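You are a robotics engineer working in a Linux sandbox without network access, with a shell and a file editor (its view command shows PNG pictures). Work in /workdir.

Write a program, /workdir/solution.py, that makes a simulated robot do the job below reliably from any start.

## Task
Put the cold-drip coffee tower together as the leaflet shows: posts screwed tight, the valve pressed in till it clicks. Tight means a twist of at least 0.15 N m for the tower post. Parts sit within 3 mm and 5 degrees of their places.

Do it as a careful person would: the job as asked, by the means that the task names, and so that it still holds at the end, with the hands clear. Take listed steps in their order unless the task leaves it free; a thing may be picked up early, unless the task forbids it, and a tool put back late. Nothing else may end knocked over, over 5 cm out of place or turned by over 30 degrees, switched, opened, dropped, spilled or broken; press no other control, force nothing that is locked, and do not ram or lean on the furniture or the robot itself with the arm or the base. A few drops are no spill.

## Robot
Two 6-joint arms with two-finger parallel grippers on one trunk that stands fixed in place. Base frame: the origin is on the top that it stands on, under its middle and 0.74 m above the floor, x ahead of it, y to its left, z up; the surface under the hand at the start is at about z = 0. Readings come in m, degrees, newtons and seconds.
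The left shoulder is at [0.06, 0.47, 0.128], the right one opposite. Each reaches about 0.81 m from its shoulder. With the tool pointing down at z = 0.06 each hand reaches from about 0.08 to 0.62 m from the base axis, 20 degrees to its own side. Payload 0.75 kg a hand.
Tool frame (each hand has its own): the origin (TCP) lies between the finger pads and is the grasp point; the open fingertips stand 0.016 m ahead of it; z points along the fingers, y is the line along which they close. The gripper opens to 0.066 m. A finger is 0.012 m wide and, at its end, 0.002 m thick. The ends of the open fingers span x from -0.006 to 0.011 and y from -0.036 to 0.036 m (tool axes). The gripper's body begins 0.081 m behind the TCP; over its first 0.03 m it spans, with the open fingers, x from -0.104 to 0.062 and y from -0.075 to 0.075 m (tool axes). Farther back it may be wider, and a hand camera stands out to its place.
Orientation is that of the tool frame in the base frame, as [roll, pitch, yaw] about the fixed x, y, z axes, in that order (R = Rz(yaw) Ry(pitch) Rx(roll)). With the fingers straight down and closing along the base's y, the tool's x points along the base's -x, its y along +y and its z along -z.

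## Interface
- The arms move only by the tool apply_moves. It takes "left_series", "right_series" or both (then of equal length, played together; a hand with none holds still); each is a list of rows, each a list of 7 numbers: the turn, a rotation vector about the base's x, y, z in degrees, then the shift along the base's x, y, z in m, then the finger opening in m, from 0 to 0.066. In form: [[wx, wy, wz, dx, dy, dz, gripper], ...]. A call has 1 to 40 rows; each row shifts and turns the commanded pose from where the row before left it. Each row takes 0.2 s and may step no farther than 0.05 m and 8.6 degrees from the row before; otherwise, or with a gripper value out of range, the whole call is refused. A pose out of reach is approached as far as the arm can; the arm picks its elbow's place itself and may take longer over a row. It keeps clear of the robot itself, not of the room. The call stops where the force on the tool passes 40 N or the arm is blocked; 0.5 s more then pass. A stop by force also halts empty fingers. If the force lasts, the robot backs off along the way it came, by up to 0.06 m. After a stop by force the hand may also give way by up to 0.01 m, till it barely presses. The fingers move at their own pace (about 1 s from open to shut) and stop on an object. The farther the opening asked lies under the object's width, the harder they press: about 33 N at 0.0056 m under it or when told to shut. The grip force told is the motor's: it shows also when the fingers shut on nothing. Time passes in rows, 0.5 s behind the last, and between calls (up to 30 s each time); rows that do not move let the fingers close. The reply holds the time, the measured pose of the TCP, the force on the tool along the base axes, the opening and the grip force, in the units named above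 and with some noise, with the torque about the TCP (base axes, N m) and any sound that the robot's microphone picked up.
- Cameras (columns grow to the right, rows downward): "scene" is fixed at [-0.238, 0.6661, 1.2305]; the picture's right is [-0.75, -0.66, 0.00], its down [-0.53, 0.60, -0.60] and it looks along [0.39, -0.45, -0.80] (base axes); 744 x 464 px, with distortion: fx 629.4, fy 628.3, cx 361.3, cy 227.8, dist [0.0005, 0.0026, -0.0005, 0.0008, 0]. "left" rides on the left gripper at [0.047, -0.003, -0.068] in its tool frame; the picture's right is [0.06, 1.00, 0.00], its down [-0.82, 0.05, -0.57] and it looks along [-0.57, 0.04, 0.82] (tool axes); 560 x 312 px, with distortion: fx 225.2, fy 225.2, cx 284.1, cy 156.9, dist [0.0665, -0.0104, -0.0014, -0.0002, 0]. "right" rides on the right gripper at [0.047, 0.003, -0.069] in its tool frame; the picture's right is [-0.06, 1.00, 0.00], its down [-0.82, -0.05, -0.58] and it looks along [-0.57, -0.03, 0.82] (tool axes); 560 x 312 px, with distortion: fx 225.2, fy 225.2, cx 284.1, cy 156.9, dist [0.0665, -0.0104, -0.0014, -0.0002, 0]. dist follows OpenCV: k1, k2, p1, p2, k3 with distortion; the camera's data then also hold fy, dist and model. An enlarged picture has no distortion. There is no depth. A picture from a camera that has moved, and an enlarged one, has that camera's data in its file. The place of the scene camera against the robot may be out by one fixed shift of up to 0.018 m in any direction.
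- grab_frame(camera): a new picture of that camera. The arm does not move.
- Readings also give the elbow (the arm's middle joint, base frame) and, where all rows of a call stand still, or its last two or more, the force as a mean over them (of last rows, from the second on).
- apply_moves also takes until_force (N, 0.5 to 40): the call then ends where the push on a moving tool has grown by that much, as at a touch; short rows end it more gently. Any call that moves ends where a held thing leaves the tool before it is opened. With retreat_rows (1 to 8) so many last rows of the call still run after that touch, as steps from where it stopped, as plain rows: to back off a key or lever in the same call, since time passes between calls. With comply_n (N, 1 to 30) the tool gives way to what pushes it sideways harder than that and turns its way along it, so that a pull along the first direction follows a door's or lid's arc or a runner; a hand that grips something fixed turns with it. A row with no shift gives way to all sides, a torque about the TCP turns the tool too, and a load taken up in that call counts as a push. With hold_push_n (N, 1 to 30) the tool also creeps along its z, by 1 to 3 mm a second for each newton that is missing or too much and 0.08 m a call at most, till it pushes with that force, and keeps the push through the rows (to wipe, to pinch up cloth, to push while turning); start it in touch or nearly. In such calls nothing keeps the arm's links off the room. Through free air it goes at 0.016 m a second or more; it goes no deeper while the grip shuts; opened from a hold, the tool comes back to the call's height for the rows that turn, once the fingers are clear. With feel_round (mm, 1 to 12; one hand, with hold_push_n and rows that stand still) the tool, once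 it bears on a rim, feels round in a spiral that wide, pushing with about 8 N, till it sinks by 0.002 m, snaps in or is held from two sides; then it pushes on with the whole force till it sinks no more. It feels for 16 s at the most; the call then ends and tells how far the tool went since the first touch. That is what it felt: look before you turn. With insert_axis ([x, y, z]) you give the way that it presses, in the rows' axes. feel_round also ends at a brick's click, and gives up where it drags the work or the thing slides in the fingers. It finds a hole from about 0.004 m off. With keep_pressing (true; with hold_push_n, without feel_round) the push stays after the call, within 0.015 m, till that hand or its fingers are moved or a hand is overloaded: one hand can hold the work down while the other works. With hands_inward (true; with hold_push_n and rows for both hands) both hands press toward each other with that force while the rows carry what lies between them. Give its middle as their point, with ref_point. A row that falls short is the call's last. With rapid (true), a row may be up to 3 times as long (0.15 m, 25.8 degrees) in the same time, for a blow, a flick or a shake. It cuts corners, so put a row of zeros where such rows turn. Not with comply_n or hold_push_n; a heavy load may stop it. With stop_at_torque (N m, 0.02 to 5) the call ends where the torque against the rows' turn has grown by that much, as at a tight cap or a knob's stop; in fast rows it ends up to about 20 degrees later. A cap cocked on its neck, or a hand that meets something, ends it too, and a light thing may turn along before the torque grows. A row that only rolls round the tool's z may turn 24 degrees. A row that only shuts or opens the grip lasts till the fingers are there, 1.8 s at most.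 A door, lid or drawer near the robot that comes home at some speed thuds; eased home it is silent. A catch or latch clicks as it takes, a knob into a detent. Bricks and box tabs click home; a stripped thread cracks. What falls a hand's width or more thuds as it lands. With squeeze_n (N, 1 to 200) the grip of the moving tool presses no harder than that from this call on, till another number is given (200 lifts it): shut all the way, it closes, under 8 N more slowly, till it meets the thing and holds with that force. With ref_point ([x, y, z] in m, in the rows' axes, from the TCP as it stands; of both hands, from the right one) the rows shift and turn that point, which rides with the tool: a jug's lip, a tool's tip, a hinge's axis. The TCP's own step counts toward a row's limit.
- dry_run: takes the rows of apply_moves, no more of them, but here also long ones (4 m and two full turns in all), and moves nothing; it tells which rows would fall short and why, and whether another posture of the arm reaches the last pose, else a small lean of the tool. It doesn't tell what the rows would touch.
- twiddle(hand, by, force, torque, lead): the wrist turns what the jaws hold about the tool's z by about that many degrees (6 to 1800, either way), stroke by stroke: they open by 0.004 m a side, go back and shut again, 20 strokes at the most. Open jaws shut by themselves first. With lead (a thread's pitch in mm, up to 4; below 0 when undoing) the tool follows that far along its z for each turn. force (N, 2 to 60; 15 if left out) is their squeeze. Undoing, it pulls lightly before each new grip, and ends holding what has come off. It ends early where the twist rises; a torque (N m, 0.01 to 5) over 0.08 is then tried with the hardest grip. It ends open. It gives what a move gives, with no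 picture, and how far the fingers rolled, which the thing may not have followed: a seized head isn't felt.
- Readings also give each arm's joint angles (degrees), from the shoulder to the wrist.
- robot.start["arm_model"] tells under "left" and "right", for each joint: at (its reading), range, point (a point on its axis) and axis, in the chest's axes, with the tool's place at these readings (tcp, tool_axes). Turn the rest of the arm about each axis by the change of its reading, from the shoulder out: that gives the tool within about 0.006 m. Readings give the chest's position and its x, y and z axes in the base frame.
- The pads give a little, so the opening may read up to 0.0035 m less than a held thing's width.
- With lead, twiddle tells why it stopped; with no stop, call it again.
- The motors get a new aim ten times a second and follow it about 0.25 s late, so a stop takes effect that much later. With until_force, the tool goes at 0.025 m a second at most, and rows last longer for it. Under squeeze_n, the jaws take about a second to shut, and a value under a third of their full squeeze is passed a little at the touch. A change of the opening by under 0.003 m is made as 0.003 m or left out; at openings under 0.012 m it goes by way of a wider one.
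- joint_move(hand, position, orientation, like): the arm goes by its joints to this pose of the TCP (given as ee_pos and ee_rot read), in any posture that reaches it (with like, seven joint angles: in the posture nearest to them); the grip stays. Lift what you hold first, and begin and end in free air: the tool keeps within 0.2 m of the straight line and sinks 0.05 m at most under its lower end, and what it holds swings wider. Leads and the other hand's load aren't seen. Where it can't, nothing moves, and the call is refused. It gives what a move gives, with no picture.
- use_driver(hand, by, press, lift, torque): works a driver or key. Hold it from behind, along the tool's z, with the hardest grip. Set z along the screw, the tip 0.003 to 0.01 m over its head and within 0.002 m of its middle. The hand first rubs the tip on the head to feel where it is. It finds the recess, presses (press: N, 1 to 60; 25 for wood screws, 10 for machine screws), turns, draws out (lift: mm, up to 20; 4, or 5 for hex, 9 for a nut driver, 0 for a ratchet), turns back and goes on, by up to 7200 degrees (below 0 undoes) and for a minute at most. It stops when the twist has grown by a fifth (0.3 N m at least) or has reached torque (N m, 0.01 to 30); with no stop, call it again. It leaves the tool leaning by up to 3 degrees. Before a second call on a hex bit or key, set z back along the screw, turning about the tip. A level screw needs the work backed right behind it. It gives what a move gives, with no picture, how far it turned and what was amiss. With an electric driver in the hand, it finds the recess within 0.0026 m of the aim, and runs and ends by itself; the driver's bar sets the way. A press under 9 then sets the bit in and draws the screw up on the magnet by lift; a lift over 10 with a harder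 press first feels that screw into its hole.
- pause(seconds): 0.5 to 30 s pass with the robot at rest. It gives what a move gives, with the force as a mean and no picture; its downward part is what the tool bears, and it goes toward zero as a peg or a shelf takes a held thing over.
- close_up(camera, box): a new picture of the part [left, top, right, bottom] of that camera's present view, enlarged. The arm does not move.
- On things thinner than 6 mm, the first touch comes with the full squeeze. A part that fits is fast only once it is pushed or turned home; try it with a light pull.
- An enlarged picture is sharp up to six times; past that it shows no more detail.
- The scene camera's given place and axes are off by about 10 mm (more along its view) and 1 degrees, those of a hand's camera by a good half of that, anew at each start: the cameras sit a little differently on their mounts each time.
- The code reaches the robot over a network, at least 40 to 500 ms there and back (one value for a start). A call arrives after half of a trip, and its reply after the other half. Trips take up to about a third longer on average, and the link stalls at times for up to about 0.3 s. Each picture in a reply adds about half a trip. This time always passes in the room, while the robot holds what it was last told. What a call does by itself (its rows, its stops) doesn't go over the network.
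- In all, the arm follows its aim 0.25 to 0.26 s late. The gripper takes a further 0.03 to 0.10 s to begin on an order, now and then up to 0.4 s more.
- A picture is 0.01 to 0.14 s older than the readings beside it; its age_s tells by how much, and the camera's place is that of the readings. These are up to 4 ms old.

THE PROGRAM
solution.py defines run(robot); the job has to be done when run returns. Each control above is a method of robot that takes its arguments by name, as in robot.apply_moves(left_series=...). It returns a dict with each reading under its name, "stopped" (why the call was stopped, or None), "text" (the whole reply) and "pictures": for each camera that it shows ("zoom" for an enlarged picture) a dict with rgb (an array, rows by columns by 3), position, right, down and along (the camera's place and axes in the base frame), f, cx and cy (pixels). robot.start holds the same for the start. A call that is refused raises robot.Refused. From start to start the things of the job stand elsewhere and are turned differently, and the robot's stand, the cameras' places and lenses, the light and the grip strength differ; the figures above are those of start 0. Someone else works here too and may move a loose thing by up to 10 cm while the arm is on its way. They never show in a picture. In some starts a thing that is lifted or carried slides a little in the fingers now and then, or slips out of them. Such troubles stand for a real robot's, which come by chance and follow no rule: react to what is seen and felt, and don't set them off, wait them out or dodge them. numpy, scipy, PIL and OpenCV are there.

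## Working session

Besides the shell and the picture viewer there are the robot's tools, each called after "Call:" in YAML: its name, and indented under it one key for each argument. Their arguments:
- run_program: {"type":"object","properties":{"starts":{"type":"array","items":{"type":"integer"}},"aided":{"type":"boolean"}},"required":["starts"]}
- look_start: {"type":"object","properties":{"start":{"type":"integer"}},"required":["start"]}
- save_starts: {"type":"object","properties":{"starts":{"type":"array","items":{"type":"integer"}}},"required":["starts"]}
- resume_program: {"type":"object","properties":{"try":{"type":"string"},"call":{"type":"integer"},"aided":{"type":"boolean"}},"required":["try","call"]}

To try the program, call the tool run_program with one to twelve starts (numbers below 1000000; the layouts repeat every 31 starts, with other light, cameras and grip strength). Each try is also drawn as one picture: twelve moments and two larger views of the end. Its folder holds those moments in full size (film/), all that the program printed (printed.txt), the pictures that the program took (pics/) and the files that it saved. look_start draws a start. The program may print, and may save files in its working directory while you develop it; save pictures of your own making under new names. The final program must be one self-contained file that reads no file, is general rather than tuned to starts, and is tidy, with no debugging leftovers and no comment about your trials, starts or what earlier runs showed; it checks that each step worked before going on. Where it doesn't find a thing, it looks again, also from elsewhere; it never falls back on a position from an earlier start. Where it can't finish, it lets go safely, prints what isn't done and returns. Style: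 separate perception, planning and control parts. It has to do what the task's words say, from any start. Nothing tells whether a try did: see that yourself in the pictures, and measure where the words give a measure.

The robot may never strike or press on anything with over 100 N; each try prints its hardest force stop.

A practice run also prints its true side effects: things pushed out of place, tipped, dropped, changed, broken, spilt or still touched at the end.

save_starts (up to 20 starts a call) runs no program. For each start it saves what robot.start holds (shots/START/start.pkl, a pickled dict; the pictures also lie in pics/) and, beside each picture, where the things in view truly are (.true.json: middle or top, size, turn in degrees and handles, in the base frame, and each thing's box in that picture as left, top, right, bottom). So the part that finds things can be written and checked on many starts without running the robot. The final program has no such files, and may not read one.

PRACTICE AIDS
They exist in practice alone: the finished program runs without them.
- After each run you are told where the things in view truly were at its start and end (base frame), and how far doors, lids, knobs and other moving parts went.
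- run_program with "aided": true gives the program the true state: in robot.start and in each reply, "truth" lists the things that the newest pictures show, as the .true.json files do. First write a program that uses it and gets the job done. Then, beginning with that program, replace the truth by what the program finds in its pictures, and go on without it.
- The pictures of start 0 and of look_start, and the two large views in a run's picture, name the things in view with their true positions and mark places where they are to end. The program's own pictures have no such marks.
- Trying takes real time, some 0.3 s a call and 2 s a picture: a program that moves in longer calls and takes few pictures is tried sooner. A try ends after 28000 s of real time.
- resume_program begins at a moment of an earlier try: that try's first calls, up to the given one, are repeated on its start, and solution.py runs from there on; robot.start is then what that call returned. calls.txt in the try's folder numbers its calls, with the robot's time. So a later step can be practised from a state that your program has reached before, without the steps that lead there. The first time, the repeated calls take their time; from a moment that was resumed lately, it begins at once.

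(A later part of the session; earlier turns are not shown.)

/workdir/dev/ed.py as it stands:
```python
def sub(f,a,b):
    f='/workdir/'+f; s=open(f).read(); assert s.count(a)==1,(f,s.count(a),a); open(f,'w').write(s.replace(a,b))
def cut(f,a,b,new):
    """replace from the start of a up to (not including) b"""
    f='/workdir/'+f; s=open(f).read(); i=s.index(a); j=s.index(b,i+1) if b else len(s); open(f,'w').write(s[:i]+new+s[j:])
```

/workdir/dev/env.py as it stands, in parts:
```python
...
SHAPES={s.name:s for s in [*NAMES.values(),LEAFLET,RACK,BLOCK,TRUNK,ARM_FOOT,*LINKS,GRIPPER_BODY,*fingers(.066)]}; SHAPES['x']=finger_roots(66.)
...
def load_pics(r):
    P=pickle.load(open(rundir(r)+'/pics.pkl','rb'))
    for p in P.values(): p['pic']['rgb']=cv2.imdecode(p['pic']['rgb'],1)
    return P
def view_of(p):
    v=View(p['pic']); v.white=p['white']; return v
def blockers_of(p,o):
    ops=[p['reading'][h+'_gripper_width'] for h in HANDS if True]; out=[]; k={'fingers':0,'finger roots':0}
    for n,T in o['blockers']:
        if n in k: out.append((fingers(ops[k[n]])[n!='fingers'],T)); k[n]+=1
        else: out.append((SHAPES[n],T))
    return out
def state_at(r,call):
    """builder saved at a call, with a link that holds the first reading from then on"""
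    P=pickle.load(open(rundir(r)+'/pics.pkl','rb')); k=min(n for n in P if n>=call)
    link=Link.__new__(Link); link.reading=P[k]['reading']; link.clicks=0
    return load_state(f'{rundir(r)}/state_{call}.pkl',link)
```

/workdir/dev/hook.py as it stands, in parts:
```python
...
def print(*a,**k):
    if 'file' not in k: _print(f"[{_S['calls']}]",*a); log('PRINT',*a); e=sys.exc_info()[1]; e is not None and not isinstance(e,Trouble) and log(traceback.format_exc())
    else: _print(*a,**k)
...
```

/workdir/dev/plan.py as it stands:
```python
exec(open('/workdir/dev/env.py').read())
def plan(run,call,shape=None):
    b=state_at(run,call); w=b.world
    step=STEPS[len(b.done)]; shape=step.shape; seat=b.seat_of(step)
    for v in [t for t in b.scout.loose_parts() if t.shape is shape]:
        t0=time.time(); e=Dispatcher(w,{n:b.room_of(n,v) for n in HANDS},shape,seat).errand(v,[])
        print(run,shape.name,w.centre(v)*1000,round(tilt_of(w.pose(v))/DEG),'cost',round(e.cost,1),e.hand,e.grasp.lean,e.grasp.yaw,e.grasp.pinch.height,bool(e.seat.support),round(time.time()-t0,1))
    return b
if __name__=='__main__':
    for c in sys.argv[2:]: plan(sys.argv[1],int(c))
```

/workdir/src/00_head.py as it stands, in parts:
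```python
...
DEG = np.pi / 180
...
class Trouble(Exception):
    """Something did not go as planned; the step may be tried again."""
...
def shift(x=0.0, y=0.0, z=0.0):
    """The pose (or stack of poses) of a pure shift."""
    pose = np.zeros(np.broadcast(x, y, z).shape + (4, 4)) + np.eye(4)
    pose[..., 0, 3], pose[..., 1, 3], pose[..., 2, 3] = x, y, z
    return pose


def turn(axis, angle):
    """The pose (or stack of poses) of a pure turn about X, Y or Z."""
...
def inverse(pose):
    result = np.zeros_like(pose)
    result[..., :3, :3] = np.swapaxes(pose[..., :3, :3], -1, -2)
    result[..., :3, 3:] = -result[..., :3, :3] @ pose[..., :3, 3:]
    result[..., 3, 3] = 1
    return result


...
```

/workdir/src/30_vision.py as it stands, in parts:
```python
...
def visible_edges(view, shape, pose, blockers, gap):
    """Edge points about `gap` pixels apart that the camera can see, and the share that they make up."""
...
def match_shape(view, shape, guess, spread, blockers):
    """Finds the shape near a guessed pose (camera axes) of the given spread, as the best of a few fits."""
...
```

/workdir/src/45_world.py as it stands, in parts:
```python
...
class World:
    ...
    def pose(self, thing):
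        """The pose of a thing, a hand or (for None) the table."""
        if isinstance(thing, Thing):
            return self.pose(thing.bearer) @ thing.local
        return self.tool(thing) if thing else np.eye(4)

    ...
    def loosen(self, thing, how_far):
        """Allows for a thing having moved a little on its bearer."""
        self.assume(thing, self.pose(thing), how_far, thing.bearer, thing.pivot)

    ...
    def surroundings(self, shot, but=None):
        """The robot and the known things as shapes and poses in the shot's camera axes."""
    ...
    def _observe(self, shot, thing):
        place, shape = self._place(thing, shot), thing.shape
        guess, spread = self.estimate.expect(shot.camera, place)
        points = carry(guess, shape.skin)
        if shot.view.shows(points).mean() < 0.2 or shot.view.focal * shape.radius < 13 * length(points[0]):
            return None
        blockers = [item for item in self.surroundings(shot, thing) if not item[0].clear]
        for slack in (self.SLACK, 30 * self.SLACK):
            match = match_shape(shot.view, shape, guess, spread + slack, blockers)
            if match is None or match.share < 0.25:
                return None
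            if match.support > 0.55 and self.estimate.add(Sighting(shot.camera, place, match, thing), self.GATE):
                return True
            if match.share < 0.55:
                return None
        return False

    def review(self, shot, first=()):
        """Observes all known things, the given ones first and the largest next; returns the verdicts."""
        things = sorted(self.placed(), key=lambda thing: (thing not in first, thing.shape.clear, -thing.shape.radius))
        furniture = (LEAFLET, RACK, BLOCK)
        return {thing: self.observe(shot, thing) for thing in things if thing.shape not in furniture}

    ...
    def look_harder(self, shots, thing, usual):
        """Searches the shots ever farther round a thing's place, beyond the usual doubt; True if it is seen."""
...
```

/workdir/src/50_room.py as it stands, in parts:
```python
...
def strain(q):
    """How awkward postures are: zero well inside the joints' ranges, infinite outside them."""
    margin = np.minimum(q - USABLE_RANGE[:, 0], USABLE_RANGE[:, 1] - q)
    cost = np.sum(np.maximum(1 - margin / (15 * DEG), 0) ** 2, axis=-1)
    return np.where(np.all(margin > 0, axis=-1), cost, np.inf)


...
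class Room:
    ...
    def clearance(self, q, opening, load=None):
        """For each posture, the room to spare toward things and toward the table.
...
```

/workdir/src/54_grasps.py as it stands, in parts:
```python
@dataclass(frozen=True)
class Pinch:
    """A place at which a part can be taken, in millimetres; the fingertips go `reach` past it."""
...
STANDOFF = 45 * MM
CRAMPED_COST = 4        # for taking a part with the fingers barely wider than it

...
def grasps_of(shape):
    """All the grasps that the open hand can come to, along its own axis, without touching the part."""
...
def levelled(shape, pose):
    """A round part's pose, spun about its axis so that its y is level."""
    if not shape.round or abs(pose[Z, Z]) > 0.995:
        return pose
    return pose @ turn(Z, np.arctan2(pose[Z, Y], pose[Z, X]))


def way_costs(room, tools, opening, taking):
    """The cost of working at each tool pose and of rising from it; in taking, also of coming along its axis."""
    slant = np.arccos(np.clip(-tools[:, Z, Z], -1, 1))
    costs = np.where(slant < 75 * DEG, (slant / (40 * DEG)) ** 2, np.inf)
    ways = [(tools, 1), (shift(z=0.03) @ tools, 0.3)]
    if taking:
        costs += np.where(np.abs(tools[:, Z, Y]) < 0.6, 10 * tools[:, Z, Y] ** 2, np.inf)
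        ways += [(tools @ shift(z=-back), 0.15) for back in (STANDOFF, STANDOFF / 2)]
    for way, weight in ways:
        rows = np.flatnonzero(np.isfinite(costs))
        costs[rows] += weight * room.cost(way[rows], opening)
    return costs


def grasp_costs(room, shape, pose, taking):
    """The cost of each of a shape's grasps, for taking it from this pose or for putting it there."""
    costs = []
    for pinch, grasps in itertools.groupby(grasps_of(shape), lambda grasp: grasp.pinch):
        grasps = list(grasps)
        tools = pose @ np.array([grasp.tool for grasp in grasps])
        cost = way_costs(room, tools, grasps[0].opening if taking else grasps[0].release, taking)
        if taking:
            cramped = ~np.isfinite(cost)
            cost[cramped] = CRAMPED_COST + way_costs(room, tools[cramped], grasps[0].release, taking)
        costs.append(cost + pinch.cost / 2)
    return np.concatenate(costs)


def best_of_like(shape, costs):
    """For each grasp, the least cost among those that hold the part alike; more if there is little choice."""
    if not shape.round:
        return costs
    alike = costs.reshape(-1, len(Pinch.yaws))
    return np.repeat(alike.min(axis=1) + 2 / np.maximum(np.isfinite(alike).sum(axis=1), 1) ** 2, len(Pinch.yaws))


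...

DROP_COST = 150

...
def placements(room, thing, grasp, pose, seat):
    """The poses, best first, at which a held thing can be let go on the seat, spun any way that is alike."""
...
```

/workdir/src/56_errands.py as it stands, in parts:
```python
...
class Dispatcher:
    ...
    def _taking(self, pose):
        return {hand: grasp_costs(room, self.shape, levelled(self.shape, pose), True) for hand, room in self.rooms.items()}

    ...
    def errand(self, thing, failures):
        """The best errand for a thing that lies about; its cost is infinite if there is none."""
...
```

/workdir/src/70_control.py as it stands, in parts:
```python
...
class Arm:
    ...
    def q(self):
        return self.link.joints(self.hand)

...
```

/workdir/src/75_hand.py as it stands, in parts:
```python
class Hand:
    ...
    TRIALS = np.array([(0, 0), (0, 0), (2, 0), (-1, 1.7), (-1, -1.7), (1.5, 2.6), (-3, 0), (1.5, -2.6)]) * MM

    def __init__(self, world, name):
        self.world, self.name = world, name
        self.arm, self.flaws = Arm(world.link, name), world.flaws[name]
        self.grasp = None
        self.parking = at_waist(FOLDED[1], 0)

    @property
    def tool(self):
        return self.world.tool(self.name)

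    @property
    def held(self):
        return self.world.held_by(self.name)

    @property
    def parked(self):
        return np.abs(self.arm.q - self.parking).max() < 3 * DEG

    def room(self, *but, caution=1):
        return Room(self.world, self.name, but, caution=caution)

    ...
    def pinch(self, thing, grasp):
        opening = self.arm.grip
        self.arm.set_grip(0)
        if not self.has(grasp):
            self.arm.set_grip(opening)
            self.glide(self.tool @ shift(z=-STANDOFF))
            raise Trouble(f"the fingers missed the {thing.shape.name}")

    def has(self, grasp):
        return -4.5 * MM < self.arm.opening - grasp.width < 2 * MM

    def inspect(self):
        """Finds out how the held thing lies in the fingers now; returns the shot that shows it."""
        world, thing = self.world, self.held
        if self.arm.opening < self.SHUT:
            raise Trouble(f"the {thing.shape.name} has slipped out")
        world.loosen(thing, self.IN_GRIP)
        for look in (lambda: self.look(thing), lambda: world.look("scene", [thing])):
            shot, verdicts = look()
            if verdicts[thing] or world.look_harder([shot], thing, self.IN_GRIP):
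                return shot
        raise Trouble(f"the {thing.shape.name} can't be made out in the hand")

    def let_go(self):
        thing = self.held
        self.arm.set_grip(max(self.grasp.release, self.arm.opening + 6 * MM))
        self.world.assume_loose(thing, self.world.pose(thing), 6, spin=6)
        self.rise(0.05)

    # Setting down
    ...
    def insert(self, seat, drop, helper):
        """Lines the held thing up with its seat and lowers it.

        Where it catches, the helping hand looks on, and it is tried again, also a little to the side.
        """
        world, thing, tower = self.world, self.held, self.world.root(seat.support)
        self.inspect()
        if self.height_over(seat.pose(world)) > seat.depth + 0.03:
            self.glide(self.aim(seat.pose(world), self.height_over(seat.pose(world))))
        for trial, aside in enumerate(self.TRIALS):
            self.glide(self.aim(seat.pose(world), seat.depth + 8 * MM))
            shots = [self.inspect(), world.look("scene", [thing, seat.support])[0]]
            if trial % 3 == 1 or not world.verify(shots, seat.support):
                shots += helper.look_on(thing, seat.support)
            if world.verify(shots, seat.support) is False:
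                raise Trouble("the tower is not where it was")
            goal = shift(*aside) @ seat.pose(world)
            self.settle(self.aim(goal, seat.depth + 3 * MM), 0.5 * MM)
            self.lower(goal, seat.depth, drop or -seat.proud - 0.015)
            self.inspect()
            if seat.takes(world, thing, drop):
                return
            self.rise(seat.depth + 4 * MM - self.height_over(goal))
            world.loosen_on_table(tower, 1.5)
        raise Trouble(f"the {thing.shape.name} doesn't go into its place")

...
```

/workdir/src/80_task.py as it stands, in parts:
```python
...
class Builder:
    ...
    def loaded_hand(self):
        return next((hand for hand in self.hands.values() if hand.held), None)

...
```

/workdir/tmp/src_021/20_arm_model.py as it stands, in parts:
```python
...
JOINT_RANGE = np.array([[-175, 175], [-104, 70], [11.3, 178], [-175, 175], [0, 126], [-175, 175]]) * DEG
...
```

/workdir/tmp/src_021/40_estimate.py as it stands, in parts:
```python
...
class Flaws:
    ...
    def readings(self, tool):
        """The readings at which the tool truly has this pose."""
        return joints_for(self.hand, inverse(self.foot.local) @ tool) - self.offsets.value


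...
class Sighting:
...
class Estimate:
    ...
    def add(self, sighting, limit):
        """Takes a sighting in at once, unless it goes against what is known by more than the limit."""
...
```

View /workdir/tmp/a.png

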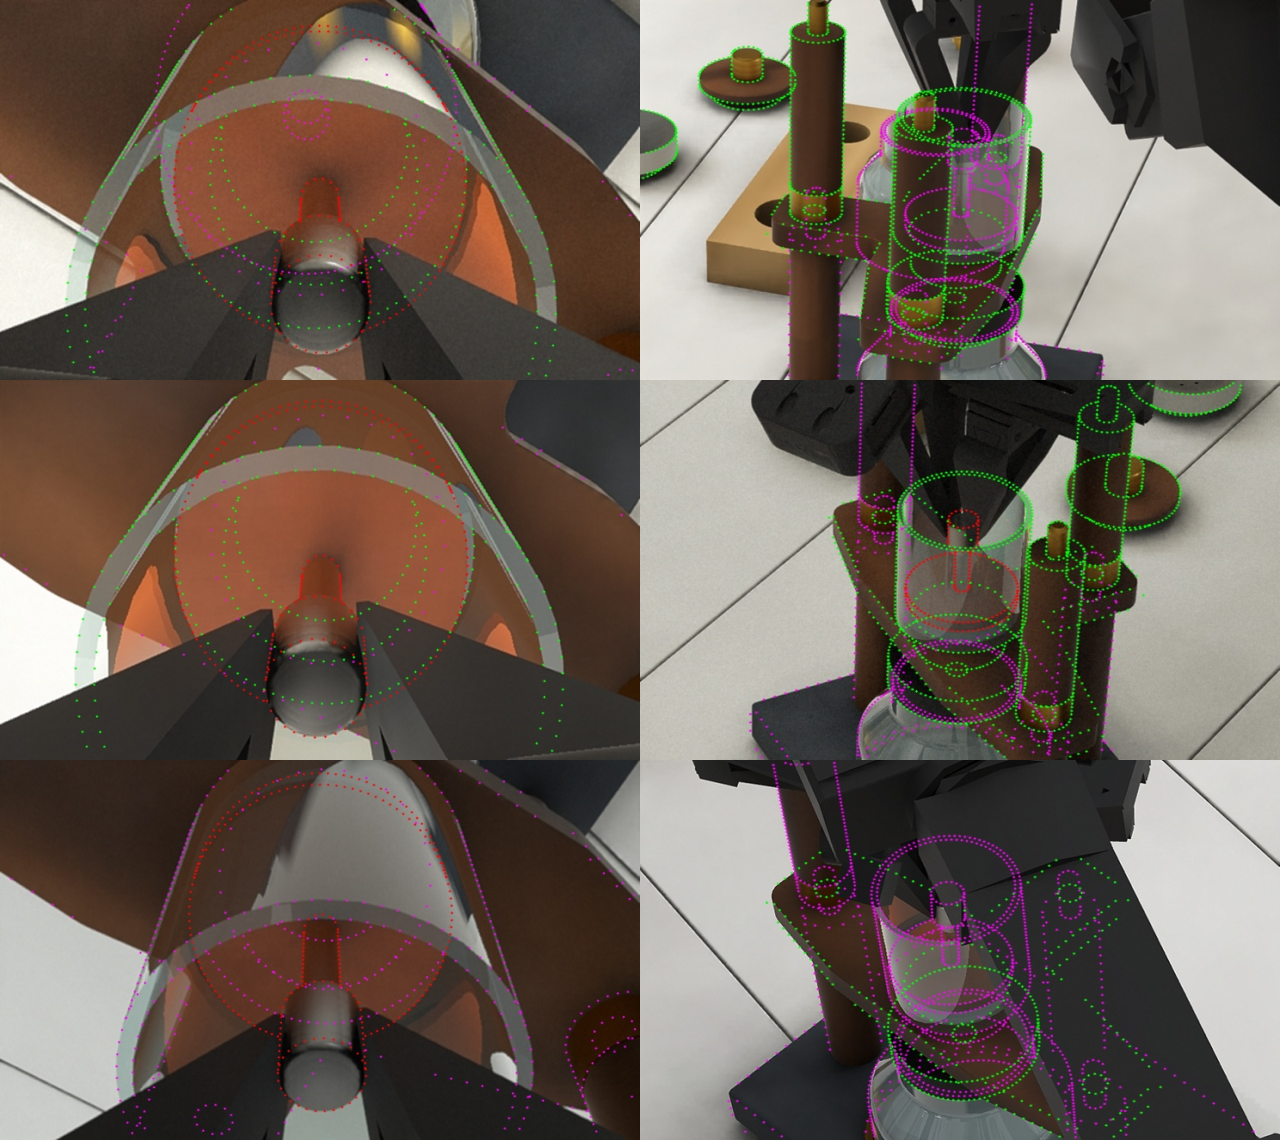

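```bash
cd /workdir && nproc && cat > tmp/t.py <<'E'
exec(open('/workdir/dev/env.py').read())
import collections
from multiprocessing import Pool
def one(run):
    P=load_pics(run); out=[]
    for n,p in P.items():
        clear=[(SHAPES[o['shape']],o['pose']) for o in p['obs'] if SHAPES[o['shape']].clear and o['verdict'] is not False]
        if not clear: continue
        v=view_of(p)
        for o in p['obs']:
            s=SHAPES[o['shape']]; B=blockers_of(p,o); C=[c for c in clear if c[0] is not s]
            if not C: continue
            a=visible_edges(v,s,o['pose'],B,4)[1]; b=visible_edges(v,s,o['pose'],B+C,4)[1]
            if a>0.25 and b<0.85*a:
                m1=match_shape(v,s,o['guess'],o['spread'],B); m2=match_shape(v,s,o['guess'],o['spread'],B+C)
                if m1: out.append((s.name,p['name']=='scene',m1.support,m1.share,m2.support if m2 else 0,m2.share if m2 else 0))
    return out
with Pool(4) as pool: R=sum(pool.map(one,[f'024_start{k}' for k in (6,8,9,10)]),[])
D=collections.defaultdict(list)
for r in R: D[r[:2]].append(r[2:])
for k,v in sorted(D.items()):
    v=np.array(v); print(k,len(v),'med',np.median(v,0),'Y1',np.mean(v[:,0]>.55).round(2),'Y2',np.mean((v[:,2]>.55)&(v[:,3]>.25)).round(2),'either',np.mean((v[:,0]>.55)|(v[:,2]>.55)&(v[:,3]>.25)).round(2))
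E
python3 tmp/t.py
```

```text
2
('base', False) 21 med [0.75 0.44 0.95 0.21] Y1 1.0 Y2 0.14 either 1.0
('base', True) 3 med [0.7  0.28 0.8  0.23] Y1 1.0 Y2 0.0 either 1.0
('block', False) 11 med [0.87 0.8  0.94 0.6 ] Y1 1.0 Y2 1.0 either 1.0
('block', True) 1 med [0.81 0.85 0.91 0.58] Y1 1.0 Y2 1.0 either 1.0
('carafe', False) 7 med [0.88 0.65 0.85 0.46] Y1 1.0 Y2 0.71 either 1.0
('carafe', True) 2 med [0.88 1.   0.89 0.84] Y1 1.0 Y2 1.0 either 1.0
('cup', False) 1 med [0.95 1.   0.97 0.86] Y1 1.0 Y2 1.0 either 1.0
('cup', True) 1 med [0.81 1.   0.92 0.76] Y1 1.0 Y2 1.0 either 1.0
('dark shelf', False) 17 med [0.7  0.45 0.83 0.16] Y1 0.76 Y2 0.06 either 0.76
('dark shelf', True) 23 med [0.72 0.68 0.75 0.51] Y1 1.0 Y2 1.0 either 1.0
('filter stone', False) 28 med [0.47 0.81 0.73 0.38] Y1 0.25 Y2 0.93 either 0.96
('filter stone', True) 50 med [0.56 0.64 0.   0.  ] Y1 0.54 Y2 0.1 either 0.56
('flask', False) 10 med [0.5  0.94 0.53 0.75] Y1 0.4 Y2 0.4 either 0.5
('flask', True) 3 med [0.83 0.33 0.86 0.22] Y1 1.0 Y2 0.0 either 1.0
('funnel', False) 2 med [0.77 1.   0.39 0.4 ] Y1 1.0 Y2 0.5 either 1.0
('funnel', True) 11 med [0.89 0.33 0.96 0.27] Y1 1.0 Y2 0.82 either 1.0
('leaflet', False) 3 med [0.82 0.36 0.85 0.27] Y1 1.0 Y2 1.0 either 1.0
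('lid', False) 3 med [0.69 0.79 0.84 0.51] Y1 1.0 Y2 1.0 either 1.0
('lid', True) 4 med [0.79 1.   0.77 0.82] Y1 1.0 Y2 1.0 either 1.0
('pale shelf', False) 11 med [0.73 0.3  0.94 0.17] Y1 1.0 Y2 0.0 either 1.0
('pale shelf', True) 17 med [0.75 0.64 0.85 0.51] Y1 1.0 Y2 0.94 either 1.0
('post', False) 7 med [0.7  0.37 0.84 0.11] Y1 0.71 Y2 0.0 either 0.71
('post', True) 11 med [0.81 0.39 0.87 0.23] Y1 1.0 Y2 0.36 either 1.0
('rack', False) 2 med [0.83 0.6  0.83 0.47] Y1 1.0 Y2 1.0 either 1.0
('sprinkler dish', True) 9 med [0.81 0.38 0.8  0.29] Y1 1.0 Y2 1.0 either 1.0
('valve', False) 18 med [0.56 0.66 0.   0.  ] Y1 0.5 Y2 0.06 either 0.5
('valve', True) 18 med [0.6  0.9  0.16 0.06] Y1 0.61 Y2 0.33 either 0.61
```

```bash
cd /workdir && cat > tmp/e.py <<'E'
exec(open('/workdir/dev/ed.py').read())
W='src/45_world.py'; H='src/75_hand.py'; G='src/54_grasps.py'; T='src/80_task.py'
cut(W,'        blockers = [item for item in self.surroundings(shot, thing) if not','    def review(self','''        everything = self.surroundings(shot, thing)
        opaque = [item for item in everything if not item[0].clear]
        for slack, blockers in ((1, opaque), (1, everything), (30, opaque)):
            match = match_shape(shot.view, shape, guess, spread + slack * self.SLACK, blockers)
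            if match is None or match.share < 0.25:
                return None
            if match.support > 0.55 and self.estimate.add(Sighting(shot.camera, place, match, thing), self.GATE):
                return True
            if match.share < 0.55 and blockers is everything:
                return None
        return False

''')
cut(H,'    def inspect(self):','    def let_go(self','''    def inspect(self):
        """Finds out how the held thing lies in the fingers now; returns the shots that it took."""
        world, thing = self.world, self.held
        if self.arm.opening < self.SHUT:
            raise Trouble(f"the {thing.shape.name} has slipped out")
        world.loosen(thing, self.IN_GRIP)
        shots, verdicts = [], []
        for look in (lambda: self.look(thing), lambda: world.look("scene", [thing])):
            shot, verdict = look()
            shots.append(shot)
            verdicts.append(verdict[thing])
            if verdict[thing] or world.look_harder([shot], thing, self.IN_GRIP):
                return shots
        if False in verdicts or not self.has(self.grasp):
            raise Trouble(f"the {thing.shape.name} can't be made out in the hand")
        return shots

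''')
sub(H,'shots = [self.inspect(), world.look("scene", [thing, seat.support])[0]]','shots = [*self.inspect(), world.look("scene", [thing, seat.support])[0]]')
E
python3 tmp/e.py; cat > tmp/t.py <<'E'
exec(open('/workdir/dev/env.py').read())
for run,call in (('024_start10',463),('024_start10',507),('024_start7',592),('024_start7',598)):
    b=state_at(run,call); w=b.world; h=b.loaded_hand(); thing=h.held; seat=b.errand.seat
    print(run,call,h.name,thing.shape.name,h.grasp.lean,'cost',b.errand.cost,'direct',bool(seat.support),'seat',seat.pose(w)[:3,3],'tool',h.tool[:3,3])
    for c in (1,.4):
        Pl=placements(h.room(caution=c),thing,h.grasp,seat.pose(w),seat); print(' caution',c,len(Pl))
    overhead=b.overhead()
    for goal in Pl[:4]:
        heights=np.linspace(max(overhead-goal[Z,3],seat.depth+0.02),seat.depth+0.01,8)
        tools=shift(z=heights)@goal@inverse(thing.local); q=h.flaws.readings(tools)
        k=np.argmin(np.maximum(strain(q),1)); print('  drop',round((goal[2,3]-seat.pose(w)[2,3])*1000),heights*1000,strain(q),q[k]/DEG,np.array(h.room().clearance(q[k:k+1],h.arm.opening,(thing.shape,thing.local))).ravel()*1000)
E
python3 tmp/t.py
```

```text
024_start10 463 right filter stone 0 cost 1.4727202253872422 direct True seat [0.22 0.03 0.14] tool [ 0.47 -0.41  0.09]
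 caution 1 86
 caution 0.4 86
  drop 0 [111.3  104.33  97.36  90.38  83.41  76.44  69.47  62.5 ] [inf inf inf inf inf inf inf inf] [73.08   nan   nan   nan   nan   nan] [40. nan]
  drop 0 [111.3  104.33  97.36  90.38  83.41  76.44  69.47  62.5 ] [inf inf inf inf inf inf inf inf] [72.96   nan   nan   nan   nan   nan] [40. nan]
  drop 0 [111.3  104.33  97.36  90.38  83.41  76.44  69.47  62.5 ] [inf inf inf inf inf inf inf inf] [72.85   nan   nan   nan   nan   nan] [40. nan]
  drop 0 [111.3  104.33  97.36  90.38  83.41  76.44  69.47  62.5 ] [inf inf inf inf inf inf inf inf] [74.06   nan   nan   nan   nan   nan] [40. nan]
024_start10 507 right filter stone 0 cost 2.239083527949938 direct True seat [0.22 0.03 0.14] tool [ 0.41 -0.38  0.09]
 caution 1 36
 caution 0.4 36
  drop 0 [111.02 104.09  97.16  90.23  83.3   76.36  69.43  62.5 ] [inf inf inf inf inf inf inf inf] [73.72   nan   nan   nan   nan   nan] [40. nan]
  drop 0 [111.02 104.09  97.16  90.23  83.3   76.36  69.43  62.5 ] [inf inf inf inf inf inf inf inf] [73.81   nan   nan   nan   nan   nan] [40. nan]
  drop 0 [111.02 104.09  97.16  90.23  83.3   76.36  69.43  62.5 ] [inf inf inf inf inf inf inf inf] [72.99   nan   nan   nan   nan   nan] [40. nan]
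  drop 0 [111.02 104.09  97.16  90.23  83.3   76.36  69.43  62.5 ] [inf inf inf inf inf inf inf inf] [73.88   nan   nan   nan   nan   nan] [40. nan]
024_start7 592 left valve -30 cost 2.4400997630820482 direct True seat [0.17 0.12 0.21] tool [ 0.23 -0.03  0.07]
 caution 1 0
 caution 0.4 0
024_start7 598 left valve -30 cost 2.4400997630820482 direct True seat [0.17 0.12 0.21] tool [ 0.23 -0.03  0.12]
 caution 1 0
 caution 0.4 0
```

```bash
cd /workdir && grep -E "^\[" runs/024_start7/log.txt | awk '{n=substr($1,2)+0; if(n>=578&&n<=660) print}' | grep -E "in hand|PRINT|takes|lowered|take|errand|PUT|CHECK" | sed 's/ \+/ /g; s/ [0-9]*s [0-9]*\]/]/' | cut -c1-170; cat > tmp/t.py <<'E'
exec(open('/workdir/dev/env.py').read())
b=state_at('024_start7',592); w=b.world; h=b.loaded_hand(); thing=h.held; seat=b.errand.seat
room=h.room(caution=.4)
for name,loc in (('ideal',inverse(h.grasp.tool)),('real',thing.local)):
    T=seat.pose(w)@turn(Z,np.arange(0,360,7.5)*DEG)@inverse(loc)
    for dz in (0,.03):
        q=h.flaws.readings(shift(z=dz)@T); ok=np.isfinite(strain(q)); print(name,dz,ok.sum(), q[ok]/DEG, np.array(room.clearance(q[ok],h.grasp.release)).T*1000 if ok.any() else '')
E
python3 tmp/t.py | head -40
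```

```text
[590] taken, opening 0.0471
[592] in hand [ 2.1 0.5 -3.9] [ 5.3 -0.6 3.1]
[592] PRINT valve: the valve can't be set down as it is held
[598] PRINT valve: the valve can't be set down as it is held
[604] PUT DOWN [327.4 5.5]
[617] lowered to 0.4
[625] errand 2.3 left 20 direct
[625] take left valve 33 (0, 0) lean 20 yaw 180
[635] taken, opening 0.0471
[637] in hand [-0. -0.1 0.4] [-1.1 -0.2 0.4]
[640] in hand [ 0. -0.1 0.4] [-1.1 -0.2 0.4]
[642] in hand [ 0. -0.1 0.4] [-1.1 -0.2 0.4]
[653] lowered to -1.5
[654] in hand [ 0. -0.1 0.3] [-1. -0.2 0.4]
[654] takes True [ 0.2 -1.1 -1.5] [-0.5 -0. 0. ] drop 0.0
[658] takes True [ 0.4 -0.3 -1.4] [ 0.1 0.1 -0. ] drop 0
[658] CHECK valve True [ 0.4 -0.3 -1.4] [ 0.1 0.1 -0. ]
ideal 0 35 [[ -78.45  -17.81  108.52   10.64   60.68  158.58]
 [ -81.08  -16.55  107.39   15.48   63.26  147.57]
 [ -83.36  -14.92  105.87   19.43   66.46  137.43]
 [ -85.24  -12.96  104.01   22.5    70.1   128.18]
 [ -86.71  -10.76  101.81   24.75   74.02  119.74]
 [ -87.77   -8.37   99.34   26.29   78.09  112.01]
 [ -88.45   -5.84   96.61   27.22   82.24  104.87]
 [ -88.77   -3.23   93.68   27.63   86.41   98.22]
 [ -88.77   -0.57   90.57   27.61   90.55   91.94]
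 [ -88.5     2.09   87.34   27.23   94.64   85.95]
 [ -87.97    4.73   84.01   26.52   98.64   80.15]
 [ -87.23    7.31   80.64   25.53  102.55   74.46]
 [ -86.3     9.81   77.27   24.27  106.34   68.82]
 [ -85.21   12.21   73.94   22.75  109.97   63.15]
 [ -83.98   14.47   70.72   20.96  113.42   57.4 ]
 [ -82.64   16.57   67.65   18.9   116.65   51.49]
 [ -81.2    18.48   64.79   16.54  119.61   45.38]
 [ -61.76   17.65   66.13  -22.37  118.3   -37.52]
 [ -60.36   15.65   69.09  -24.59  115.21  -43.53]
 [ -59.06   13.48   72.25  -26.52  111.88  -49.35]
 [ -57.9    11.15   75.53  -28.19  108.34  -55.05]
 [ -56.87    8.71   78.88  -29.59  104.64  -60.7 ]
 [ -56.02    6.17   82.26  -30.74  100.81  -66.34]
 [ -55.37    3.56   85.61  -31.6    96.86  -72.07]
 [ -54.95    0.91   88.9   -32.17   92.82  -77.95]
 [ -54.8    -1.75   92.08  -32.4    88.71  -84.06]
 [ -54.94   -4.39   95.11  -32.23   84.56  -90.49]
 [ -55.41   -6.97   97.95  -31.61   80.4   -97.34]
 [ -56.26   -9.45  100.56  -30.42   76.27 -104.73]
 [ -57.5   -11.76  102.9   -28.58   72.26 -112.76]
 [ -59.15  -13.86  104.94  -25.98   68.45 -121.55]
 [ -61.21  -15.68  106.65  -22.53   64.98 -131.19]
 [ -63.65  -17.16  107.98  -18.18   62.03 -141.72]
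 [ -66.41  -18.23  108.92  -12.99   59.79 -153.09]
 [ -69.4   -18.85  109.46   -7.16   58.46 -165.1 ]] [[ 5.07 40.  ]
 [ 5.07 40.  ]
 [ 5.07 40.  ]
 [ 5.07 40.  ]
 [ 5.07 40.  ]
 [ 5.07 40.  ]Exception ignored on flushing sys.stdout:
BrokenPipeError: [Errno 32] Broken pipe
```

```bash
cd /workdir && cat > tmp/e.py <<'E'
exec(open('/workdir/dev/ed.py').read())
W='src/45_world.py'; H='src/75_hand.py'; G='src/54_grasps.py'; T='src/80_task.py'
sub(G,'def way_costs(room, tools, opening, taking):','def way_costs(room, tools, opening, taking, rise=0.03):')
sub(G,'(shift(z=0.03) @ tools, 0.3)]','(shift(z=rise) @ tools, 0.3)]')
cut(G,'def grasp_costs(room','def best_of_like','''def by_pinch(shape):
    """A shape's grasps, pinch by pinch: one of them, and the tool poses of all."""
    for _, grasps in itertools.groupby(grasps_of(shape), lambda grasp: grasp.pinch):
        grasps = list(grasps)
        yield grasps[0], np.array([grasp.tool for grasp in grasps])


def taking_costs(room, shape, pose):
    """The cost of each of a shape's grasps, for taking it from this pose."""
    costs = []
    for grasp, tools in by_pinch(shape):
        cost = way_costs(room, pose @ tools, grasp.opening, True)
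        cramped = ~np.isfinite(cost)
        cost[cramped] = CRAMPED_COST + way_costs(room, pose @ tools[cramped], grasp.release, True)
        costs.append(cost + grasp.pinch.cost / 2)
    return np.concatenate(costs)


''')
cut(G,'DROP_COST = 150','@dataclass(frozen=True)\nclass Stroke','''def setting_costs(room, goals, hold, grasp, seat):
    """The cost of letting go at goals on a seat, with the tool at `hold` in the part's axes; a row for each drop."""
    return np.array([DROP_COST * drop + grasp.pinch.cost / 2 + np.mean(
        [way_costs(room, shift(z=drop) @ goals @ twist @ hold, grasp.release, False, max(seat.entry - drop, 0.03))
         for twist in seat.twists], axis=0) for drop in seat.drops])


def seating_costs(room, shape, pose, seat):
    """The cost of each of a shape's grasps, for putting it on the seat, which is at this pose."""
    costs = [setting_costs(room, pose, tools, grasp, seat).min(axis=0) for grasp, tools in by_pinch(shape)]
    return best_of_like(shape, np.concatenate(costs))


def placements(room, thing, grasp, pose, seat):
    """The poses, best first, at which a held thing can be let go on the seat, spun any way that is alike."""
    goals = pose @ turn(Z, np.arange(0, 360 if thing.shape.round else 1, 7.5) * DEG)
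    costs = setting_costs(room, goals, inverse(thing.local), grasp, seat).ravel()
    goals = np.concatenate([shift(z=drop) @ goals for drop in seat.drops])
    return goals[np.argsort(costs)[:np.isfinite(costs).sum()]]


''')
sub(G,'''CRAMPED_COST = 4 ''','''DROP_COST = 150         # for each metre that a part is let fall
CRAMPED_COST = 4 ''')
sub(G,'''    @property
    def twists(self):''','''    @property
    def entry(self):
        """The height over the seat from which a part is lined up."""
        return self.depth + 0.012

    @property
    def twists(self):''')
sub('src/56_errands.py','grasp_costs(room, self.shape, levelled(self.shape, pose), True)','taking_costs(room, self.shape, levelled(self.shape, pose))')
E
python3 tmp/e.py; grep -n "grasp_costs" src/*; grep -E "STATE step (6|7)" runs/024_start10/log.txt; python3 dev/plan.py 024_start10 $(grep -E "STATE step 7" runs/024_start10/log.txt | sed 's/^\[\([0-9]*\).*/\1/'); for c in 89 205 472; do echo "== $c"; grep -E "^\[" runs/024_start6/log.txt | awk -v c=$c '{n=substr($1,2)+0; if(n>=c-9&&n<=c) print}' | sed 's/ \+/ /g; s/ [0-9]*s [0-9]*\]/]/' | cut -c1-190 | tail -11; done
```

```text
[419 678s 617] STATE step 6 cup
[449 726s 656] STATE step 7 filter stone
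024_start10 filter stone [ 468.84 -408.05   21.61] 0 cost 2.1 right 10 225 38.5 True 0.9
== 89
[81] glide [-0.8 -1. 2.9] [-0.4 0.1 -0.1] F [0.8, 0.5, 2.9] T [0.11, 0.15, -0.02] z 122.0
[82] shot left f508 0.1s carafe:Y 0.91/1.00/2 | err[-1.5 0.6 -0. ] tilt 0.1/0
[83] glide [-1.3 2.7 -3.2] [ 0.5 0.1 -0.1] F [4.0, -2.5, 2.2] T [0.07, 0.14, 0.01] z 86.8
[84] glide [-1. 0.9 0.3] [ 0.1 0.1 -0.2] F [-8.3, 7.9, -2.5] T [-0.07, -0.19, 0.0] z 90.3
[85] glide [-0.8 0.5 2.6] [ 0. -0. -0.1] F [-9.4, 7.2, -3.4] T [-0.04, -0.17, 0.0] z 92.6
[86] glide [ 0.9 -0.9 2.9] [-0.4 -0.1 0.1] F [-9.0, 7.7, -1.4] T [0.07, 0.06, -0.03] z 92.9
[87] glide [ 0.5 -0. -1.2] [-0.2 0. 0. ] F [4.9, -3.0, 2.1] T [-0.03, 0.04, -0.01] z 88.8
[88] glide touch [-2.3 2.3 -5.4] [0.3 0.5 0. ] F [4.1, -4.5, 2.2] T [0.08, 0.14, 0.0] z 68.6
[89] glide [ 0.1 -0.1 0. ] [-0.1 -0.3 0.2] F [-9.6, 7.3, -3.2] T [-0.09, -0.16, -0.01] z 113.7
[89] PRINT carafe: the fingers met something on the way to the carafe
[89] STATE recover
== 205
[201] errand 2.5 right 40 direct
[201] errand 0.1 left 10 direct
[201] errand 2.1 left 40 direct
[201] take left post 74 (0, 0) lean 10 yaw 270
[202] grip 36.0 -> 35.2 0.1
[203] travel left [-81.6 42.8 32.4 -4.6 96.1 9.9] err [ 1.3 -4.5 -1.4]
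[204] shot left f642 0.1s post:Y 0.87/1.00/3 | err[-2.6 4. 0. ] tilt 0.0/0
[204] fingers True 0.84 3
[205] REPLY apply_moves None ['clock: 400.9\nleft_ee_pos: [0.128, -0.0977, 0.1937]\nleft_ee_rot: [-177.5, 8.2, 87.5]\nleft_force: [-0.9, 3.9, -0.6]\nleft_ft_torque: [-0.16, -0.07, 0.02]\nlef
[205] PRINT post: a pose was out of reach
[205] STATE recover
== 472
[467] glide touch [1.5 0.7 1.2] [ 0.2 -0.2 0.2] F [0.7, 1.7, 2.4] T [-0.1, 0.08, -0.08] z 82.2
[468] grip 0 -> 20.400000000000002 33.3
[468] taken, opening 0.0204
[469] glide [-0.2 0.1 -1. ] [-0.3 0.1 -0.1] F [-0.3, -0.2, -4.1] T [0.13, -0.1, 0.06] z 120.9
[470] shot right f307 0.1s post:Y 0.87/0.86/1, valve:? 0.90/0.15, lid:Y 0.83/0.85/5 | err[-3.3 2.2 0.6] tilt 0.7/0
[470] in hand [ 1.7 0.5 -0.5] [ 0.2 -0.4 -0.1]
[471] travel right [ 53.4 35.8 34.4 15.4 81.2 -25.9] err [ 2.9 -0.1 4.2]
[472] shot right f307 0.1s post:Y 0.87/0.88/2, post:Y 0.81/0.93/3 | err[-3. 1.5 1.4] tilt 5.2/4
[472] in hand [2.5 0.4 0.2] [-0.1 -5.3 0.1]
[472] PRINT post: the right arm can't go straight on
[472] STATE recover
```

```bash
cd /workdir && sed -n '203,206p' runs/024_start6/calls.txt | cut -c1-300; python3 - <<'E'
exec(open('/workdir/dev/env.py').read())
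R=pickle.load(open('/workdir/runs/024_start6/rec.pkl','rb'))
for r in R:
    if 203<=r['call']<=207: print(r['call'],r['aim']/DEG,r['q']/DEG,r['rows'])
print(JOINT_RANGE.T/DEG)
E
grep -E "^\[" runs/024_start9/log.txt | awk '{n=substr($1,2)+0; if(n>=755&&n<=830) print}' | grep -E "in hand|PRINT|takes|lowered|take|errand|PUT|CHECK|LOOK|look on|shot" | sed 's/ \+/ /g; s/ [0-9]*s [0-9]*\]/]/; s/, \(post\|funnel\|carafe\|sprink\|filter\|cup\|dark s\|lid\):[^,|]*//g' | cut -c1-190; python3 dev/tturn.py 024 | tail -30
```

```text
203 399.4 s apply_moves
204 399.7 s close_up
205 400.9 s apply_moves
206 409.0 s apply_moves
203 [-81.73  42.69  33.92  -5.18  94.2   10.07] [-81.74  49.47  19.86  -4.12 103.45   9.72] 17
205 [-81.8  51.5  14.2  -4.2 106.7   9.5] [-81.8  51.5  14.2  -4.2 106.7   9.5] 13
206 [ 75.42 -53.74 152.82  -0.45  42.04   0.28] [ 76.18 -54.53 152.36  -1.28  43.29   1.77] 36
[[-175.  -104.    11.3 -175.     0.  -175. ]
 [ 175.    70.   178.   175.   126.   175. ]]
[756] shot right f474 0.1s flask:Y 0.86/0.89/5 | err[-2.2 -1.3 -0.1] tilt 0.0/0
[760] taken, opening 0.0522
[762] shot right f367 0.1s flask:Y 0.85/0.84/2 | err[-2.2 -1.6 -0. ] tilt 0.3/0
[762] in hand [-1.8 -0.1 0.7] [ 0.1 -0.1 -0. ]
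[764] shot right f360 0.3s flask:Y 0.85/0.85/1, pale s:? 0.71/0.23, valve:N 0.47/0.56 | err[-1.6 0.4 -0.4] tilt 0.8/1
[764] in hand [-1.6 -0. 0.5] [ 0.1 0.1 -0. ]
[766] shot right f360 0.3s flask:Y 0.86/0.85/0, pale s:Y 0.69/0.30/2, valve:N 0.51/0.79 | err[-1. 0.2 0.1] tilt 0.8/1
[766] in hand [-1.4 -0. 0.3] [ 0.3 0.4 -0.1]
[767] shot scene f3770 0.2s valve:Y 0.61/0.91/1, flask:Y 0.71/0.81/21, pale s:Y 0.75/0.64/1| err[-1.3 -0.4 0.4] tilt 1.0/1
[775] lowered to 9.9
[776] shot right f360 0.3s flask:Y 0.86/0.85/1, pale s:Y 0.72/0.32/3, valve:N 0.53/0.78 | err[-1.5 0. 0.1] tilt 0.5/1
[776] in hand [-1.3 0. 0.1] [ 0.4 0.4 -0.2]
[776] takes False [-0.6 -0.6 9.6] [ 0.5 -0. 0. ] drop 0.0
[779] shot right f360 0.2s flask:Y 0.85/0.85/0, pale s:Y 0.71/0.29/2, valve:N 0.46/0.73 | err[-1.1 -0.5 0.3] tilt 0.5/0
[779] in hand [-1.4 -0. 0.2] [ 0.4 0.4 -0.2]
[779] look on err[-1.1 -0.5 0.3] tilt 0.5/0
[781] shot left f457 0.2s valve:Y 0.72/0.86/1, flask:Y 0.80/0.36/3, pale s:Y 0.91/0.65/2| err[-0.9 -1.3 0.4] tilt 4.6/0
[782] LOOKED ON err[-1. -1.1 0.4] tilt 4.6/0 support err[-1.8 -1.6 0.5] tilt 0.0/0
[783] shot scene f3770 0.2s valve:Y 0.61/0.91/0, flask:Y 0.63/0.81/1, pale s:Y 0.73/0.64/1| err[-1. -1.2 0.3] tilt 4.6/0
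[787] lowered to 9.5
[788] shot right f362 0.3s flask:Y 0.80/0.84/3, pale s:? 0.72/0.24, valve:N 0.46/0.73 | err[-1.3 0.9 -0.5] tilt 5.7/6
[788] in hand [-1.8 0. 0.4] [ 0.2 -0.2 -0.1]
[788] takes False [0.3 5.3 9.2] [ 5.6 0.3 -0. ] drop 0.0
[791] shot right f358 0.3s flask:Y 0.85/0.85/1, pale s:Y 0.73/0.27/1, valve:N 0.46/0.73 | err[-1.6 0.1 -0.7] tilt 0.2/0
[791] in hand [-1.5 0. 0.4] [ 0.2 0.2 -0.1]
[792] shot scene f3770 0.2s valve:Y 0.65/0.91/1, flask:Y 0.72/0.81/26, pale s:Y 0.74/0.64/1| err[-1.8 -0.4 -0.2] tilt 0.1/0
[803] lowered to 10.6
[804] shot right f360 0.3s flask:Y 0.86/0.83/1, pale s:Y 0.73/0.27/1, valve:N 0.47/0.72 | err[-1.2 0.2 -0.2] tilt 0.5/1
[804] in hand [-1.4 0.1 0.1] [ 0.5 1.6 -0.2]
[804] takes False [ 2.8 0.9 10.4] [ 0.4 -0.3 -0. ] drop 0.0
[807] shot right f362 0.3s flask:Y 0.88/0.83/1, pale s:? 0.70/0.25, valve:N 0.47/0.67 | err[-1. -0.2 -0.4] tilt 0.2/0
[807] in hand [-1.4 0.1 0.1] [ 0.5 1.7 -0.2]
[808] shot scene f3770 0.3s valve:Y 0.64/0.91/0, flask:Y 0.71/0.81/14, pale s:Y 0.75/0.64/0| err[-1.2 -0.6 -0.1] tilt 0.2/0
[817] lowered to -0.3
[818] shot right f362 0.3s flask:Y 0.84/0.84/2, pale s:Y 0.70/0.30/3, valve:N 0.51/0.77 | err[-1.6 0.7 -0.3] tilt 0.6/0
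[818] in hand [-1.7 0.1 0.3] [ 0.2 2.8 -0.1]
[818] takes True [-0.2 2.8 -0.8] [-0.1 0.4 -0. ] drop 0.0
[821] shot right f482 0.2s flask:Y 0.93/0.77/3, pale s:? 0.61/0.18, valve:Y 0.60/0.41/9 | err[-1. -0.5 -0.8] tilt 0.6/0
[822] shot scene f3766 0.3s flask:Y 0.69/1.00/16, pale s:Y 0.73/0.66/2, valve:N 0.41/0.89| err[-1. -1. -0.1] tilt 0.7/0
[822] takes True [-0.1 0.7 -0.5] [-0.7 -0.3 0. ] drop 0
[822] CHECK flask True [-0.4 0.9 -0.2] [ 0. 0.3 -0. ]
[822] errand 1.2 right -30 direct
[822] take right lid 23 (0, 0) lean -30 yaw 0
[825] shot right f662 0.1s lid:Y 0.90/1.00/6 | err[-2.9 -0.9 0.2] tilt 0.0/0
[827] shot right f704 0.1s lid:Y 0.91/0.96/8 | err[-2.5 -0.9 0.2] tilt 0.1/0
024_start10 lean 0: over 4/3.9 peak 0.35 | lean 0: over 4/4.0 peak 0.29 | lean 0: over 5/5.0 peak 0.32
024_start11 lean 0: over 4/4.0 peak 0.32 | lean 0: over 4/4.0 peak 0.33 | lean 0: over 5/5.0 peak 0.29
024_start12 lean 45: over 5/5.0 peak 0.20 | lean 0: over 5/5.0 peak 0.30
024_start5 lean 0: over 5/4.7 peak 0.25 | lean 0: over 18/18.0 peak 0.31 | lean 0: over 5/5.0 peak 0.28
024_start6 lean 0: over 4/3.9 peak 0.29 | lean 0: over 4/4.0 peak 0.29 | lean 0: over 6/6.0 peak 0.33
024_start7 lean 0: over 3/3.1 peak 0.31 | lean 0: over 4/4.0 peak 0.32 | lean 0: over 4/4.0 peak 0.30
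024_start8 lean 0: over 5/4.3 peak 0.31 | lean 0: over 4/3.2 peak 0.29 | lean 0: over 4/4.0 peak 0.29
024_start9 lean 0: over 20/19.2 peak 0.27 | lean 0: over 4/4.1 peak 0.31 | lean 0: over 4/4.0 peak 0.31
```

```bash
cd /workdir && cat dev/tturn.py; awk '/  screw /{n++} n==1&&/swing/{print}' runs/024_start9/log.txt | sed 's/ \+/ /g; s/ [0-9]*s [0-9]*\]/]/; s/base.*F/F/' | cut -c1-110 | tail -14
```

```text
exec(open('/workdir/dev/env.py').read())
import re
for r in sys.argv[1:]:
  for d in sorted(glob.glob(f'/workdir/runs/{r}*')):
    P=pickle.load(open(d+'/pics.pkl','rb')); L=open(d+'/log.txt').read().split('\n'); out=[]
    num=lambda l:int(re.match(r'\[(\d+) ',l)[1]) if re.match(r'\[(\d+) ',l) else 0
    def yaw(n,pos=None):
        T=P[n]['truth']; b=[t for t in T if t['name']=='coffee tower base']; ps=[t for t in T if t['name']=='tower post' and t['centre'][2]>.15]
        if not ps or not b: return None
        B=truth_pose(b[0]); loc=lambda t:carry(inverse(B),np.array([t['centre']]))[0,:2]
        p=max(ps,key=lambda t:t['centre'][2]) if pos is None else min(ps,key=lambda t:length(loc(t)-pos))
        if pos is not None and length(loc(p)-pos)>.02: return None
        return p['yaw']-b[0]['yaw'],loc(p)
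    for i,l in enumerate(L):
        if 'STATE screw' not in l: continue
        j=max(k for k in range(i) if 'swing -30' in L[k]); n0=max(n for n in P if n<num(L[j])); y0=yaw(n0)
        e=next((k for k in range(i+1,len(L)) if 'STATE step' in L[k]),len(L)-1); end=num(L[e]) or max(P)
        sw=[(float(x.split()[4]),float(x.split()[6])) for x in L[i:e] if ' swing -' in x]
        if not y0: out.append('?'); continue
        ys=[y for n in P if n>=end-1 and (y:=yaw(n,y0[1]))]
        if not ys: out.append('?'); continue
        f=lambda y:(y0[0]-y[0]+180)%360-180
        lean=[x for x in L[i:e] if '  screw ' in x]; lean=lean[0].split('lean')[1].split()[0] if lean else '?'
        out.append(f"lean {lean}: over {f(ys[0]):.0f}/{np.mean([f(y) for y in ys]):.1f} peak {max(t for a,t in sw[-12:]):.2f}")
    print(d.split('/')[-1],' | '.join(out))
[223] swing -70 twist 0.040 F [-0.4, -2.3, -0.4] off [-0.9 0.2 74.3]
[224] swing -15 twist 0.052 F [-1.1, -3.3, -0.2] off [-0.9 0.2 74.3]
[225] swing -15 twist 0.051 F [0.0, -2.2, 0.2] off [-0.8 0.2 74.2]
[226] swing -15 twist 0.087 F [2.8, 2.9, -0.4] off [-0.6 0.3 74.2]
[227] swing -15 twist 0.211 F [1.8, 1.2, -0.6] off [-0.4 0.3 74.2]
[228] swing -15 twist 0.225 F [-0.1, -2.0, 0.2] off [-0.2 0.1 74.2]
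[229] swing -10 twist 0.209 F [2.2, 5.4, 5.6] off [-0.2 -0.2 74.2]
[231] swing 155 twist -0.030 F [1.2, 4.9, 1.7] off [-0.7 -0. 71.7]
[236] swing -15 twist 0.160 F [1.8, 0.8, 0.2] off [ 0.4 0.3 72.7]
[237] swing -15 twist 0.270 F [2.3, 3.1, 1.7] off [ 0.5 0.2 72.7]
[238] swing -15 twist 0.219 F [1.6, 0.5, -1.2] off [ 0.6 0.3 72.9]
[239] swing -0 twist 0.218 F [0.8, 1.8, -0.5] off [ 0.6 0.3 72.9]
[241] swing -115 twist -0.003 F [0.8, 2.4, 1.3] off [ 0.1 0.5 72.8]
[276] swing -30 twist 0.015 F [-1.8, -9.9, -3.3] off [ 0.9 0.8 73.3]
```

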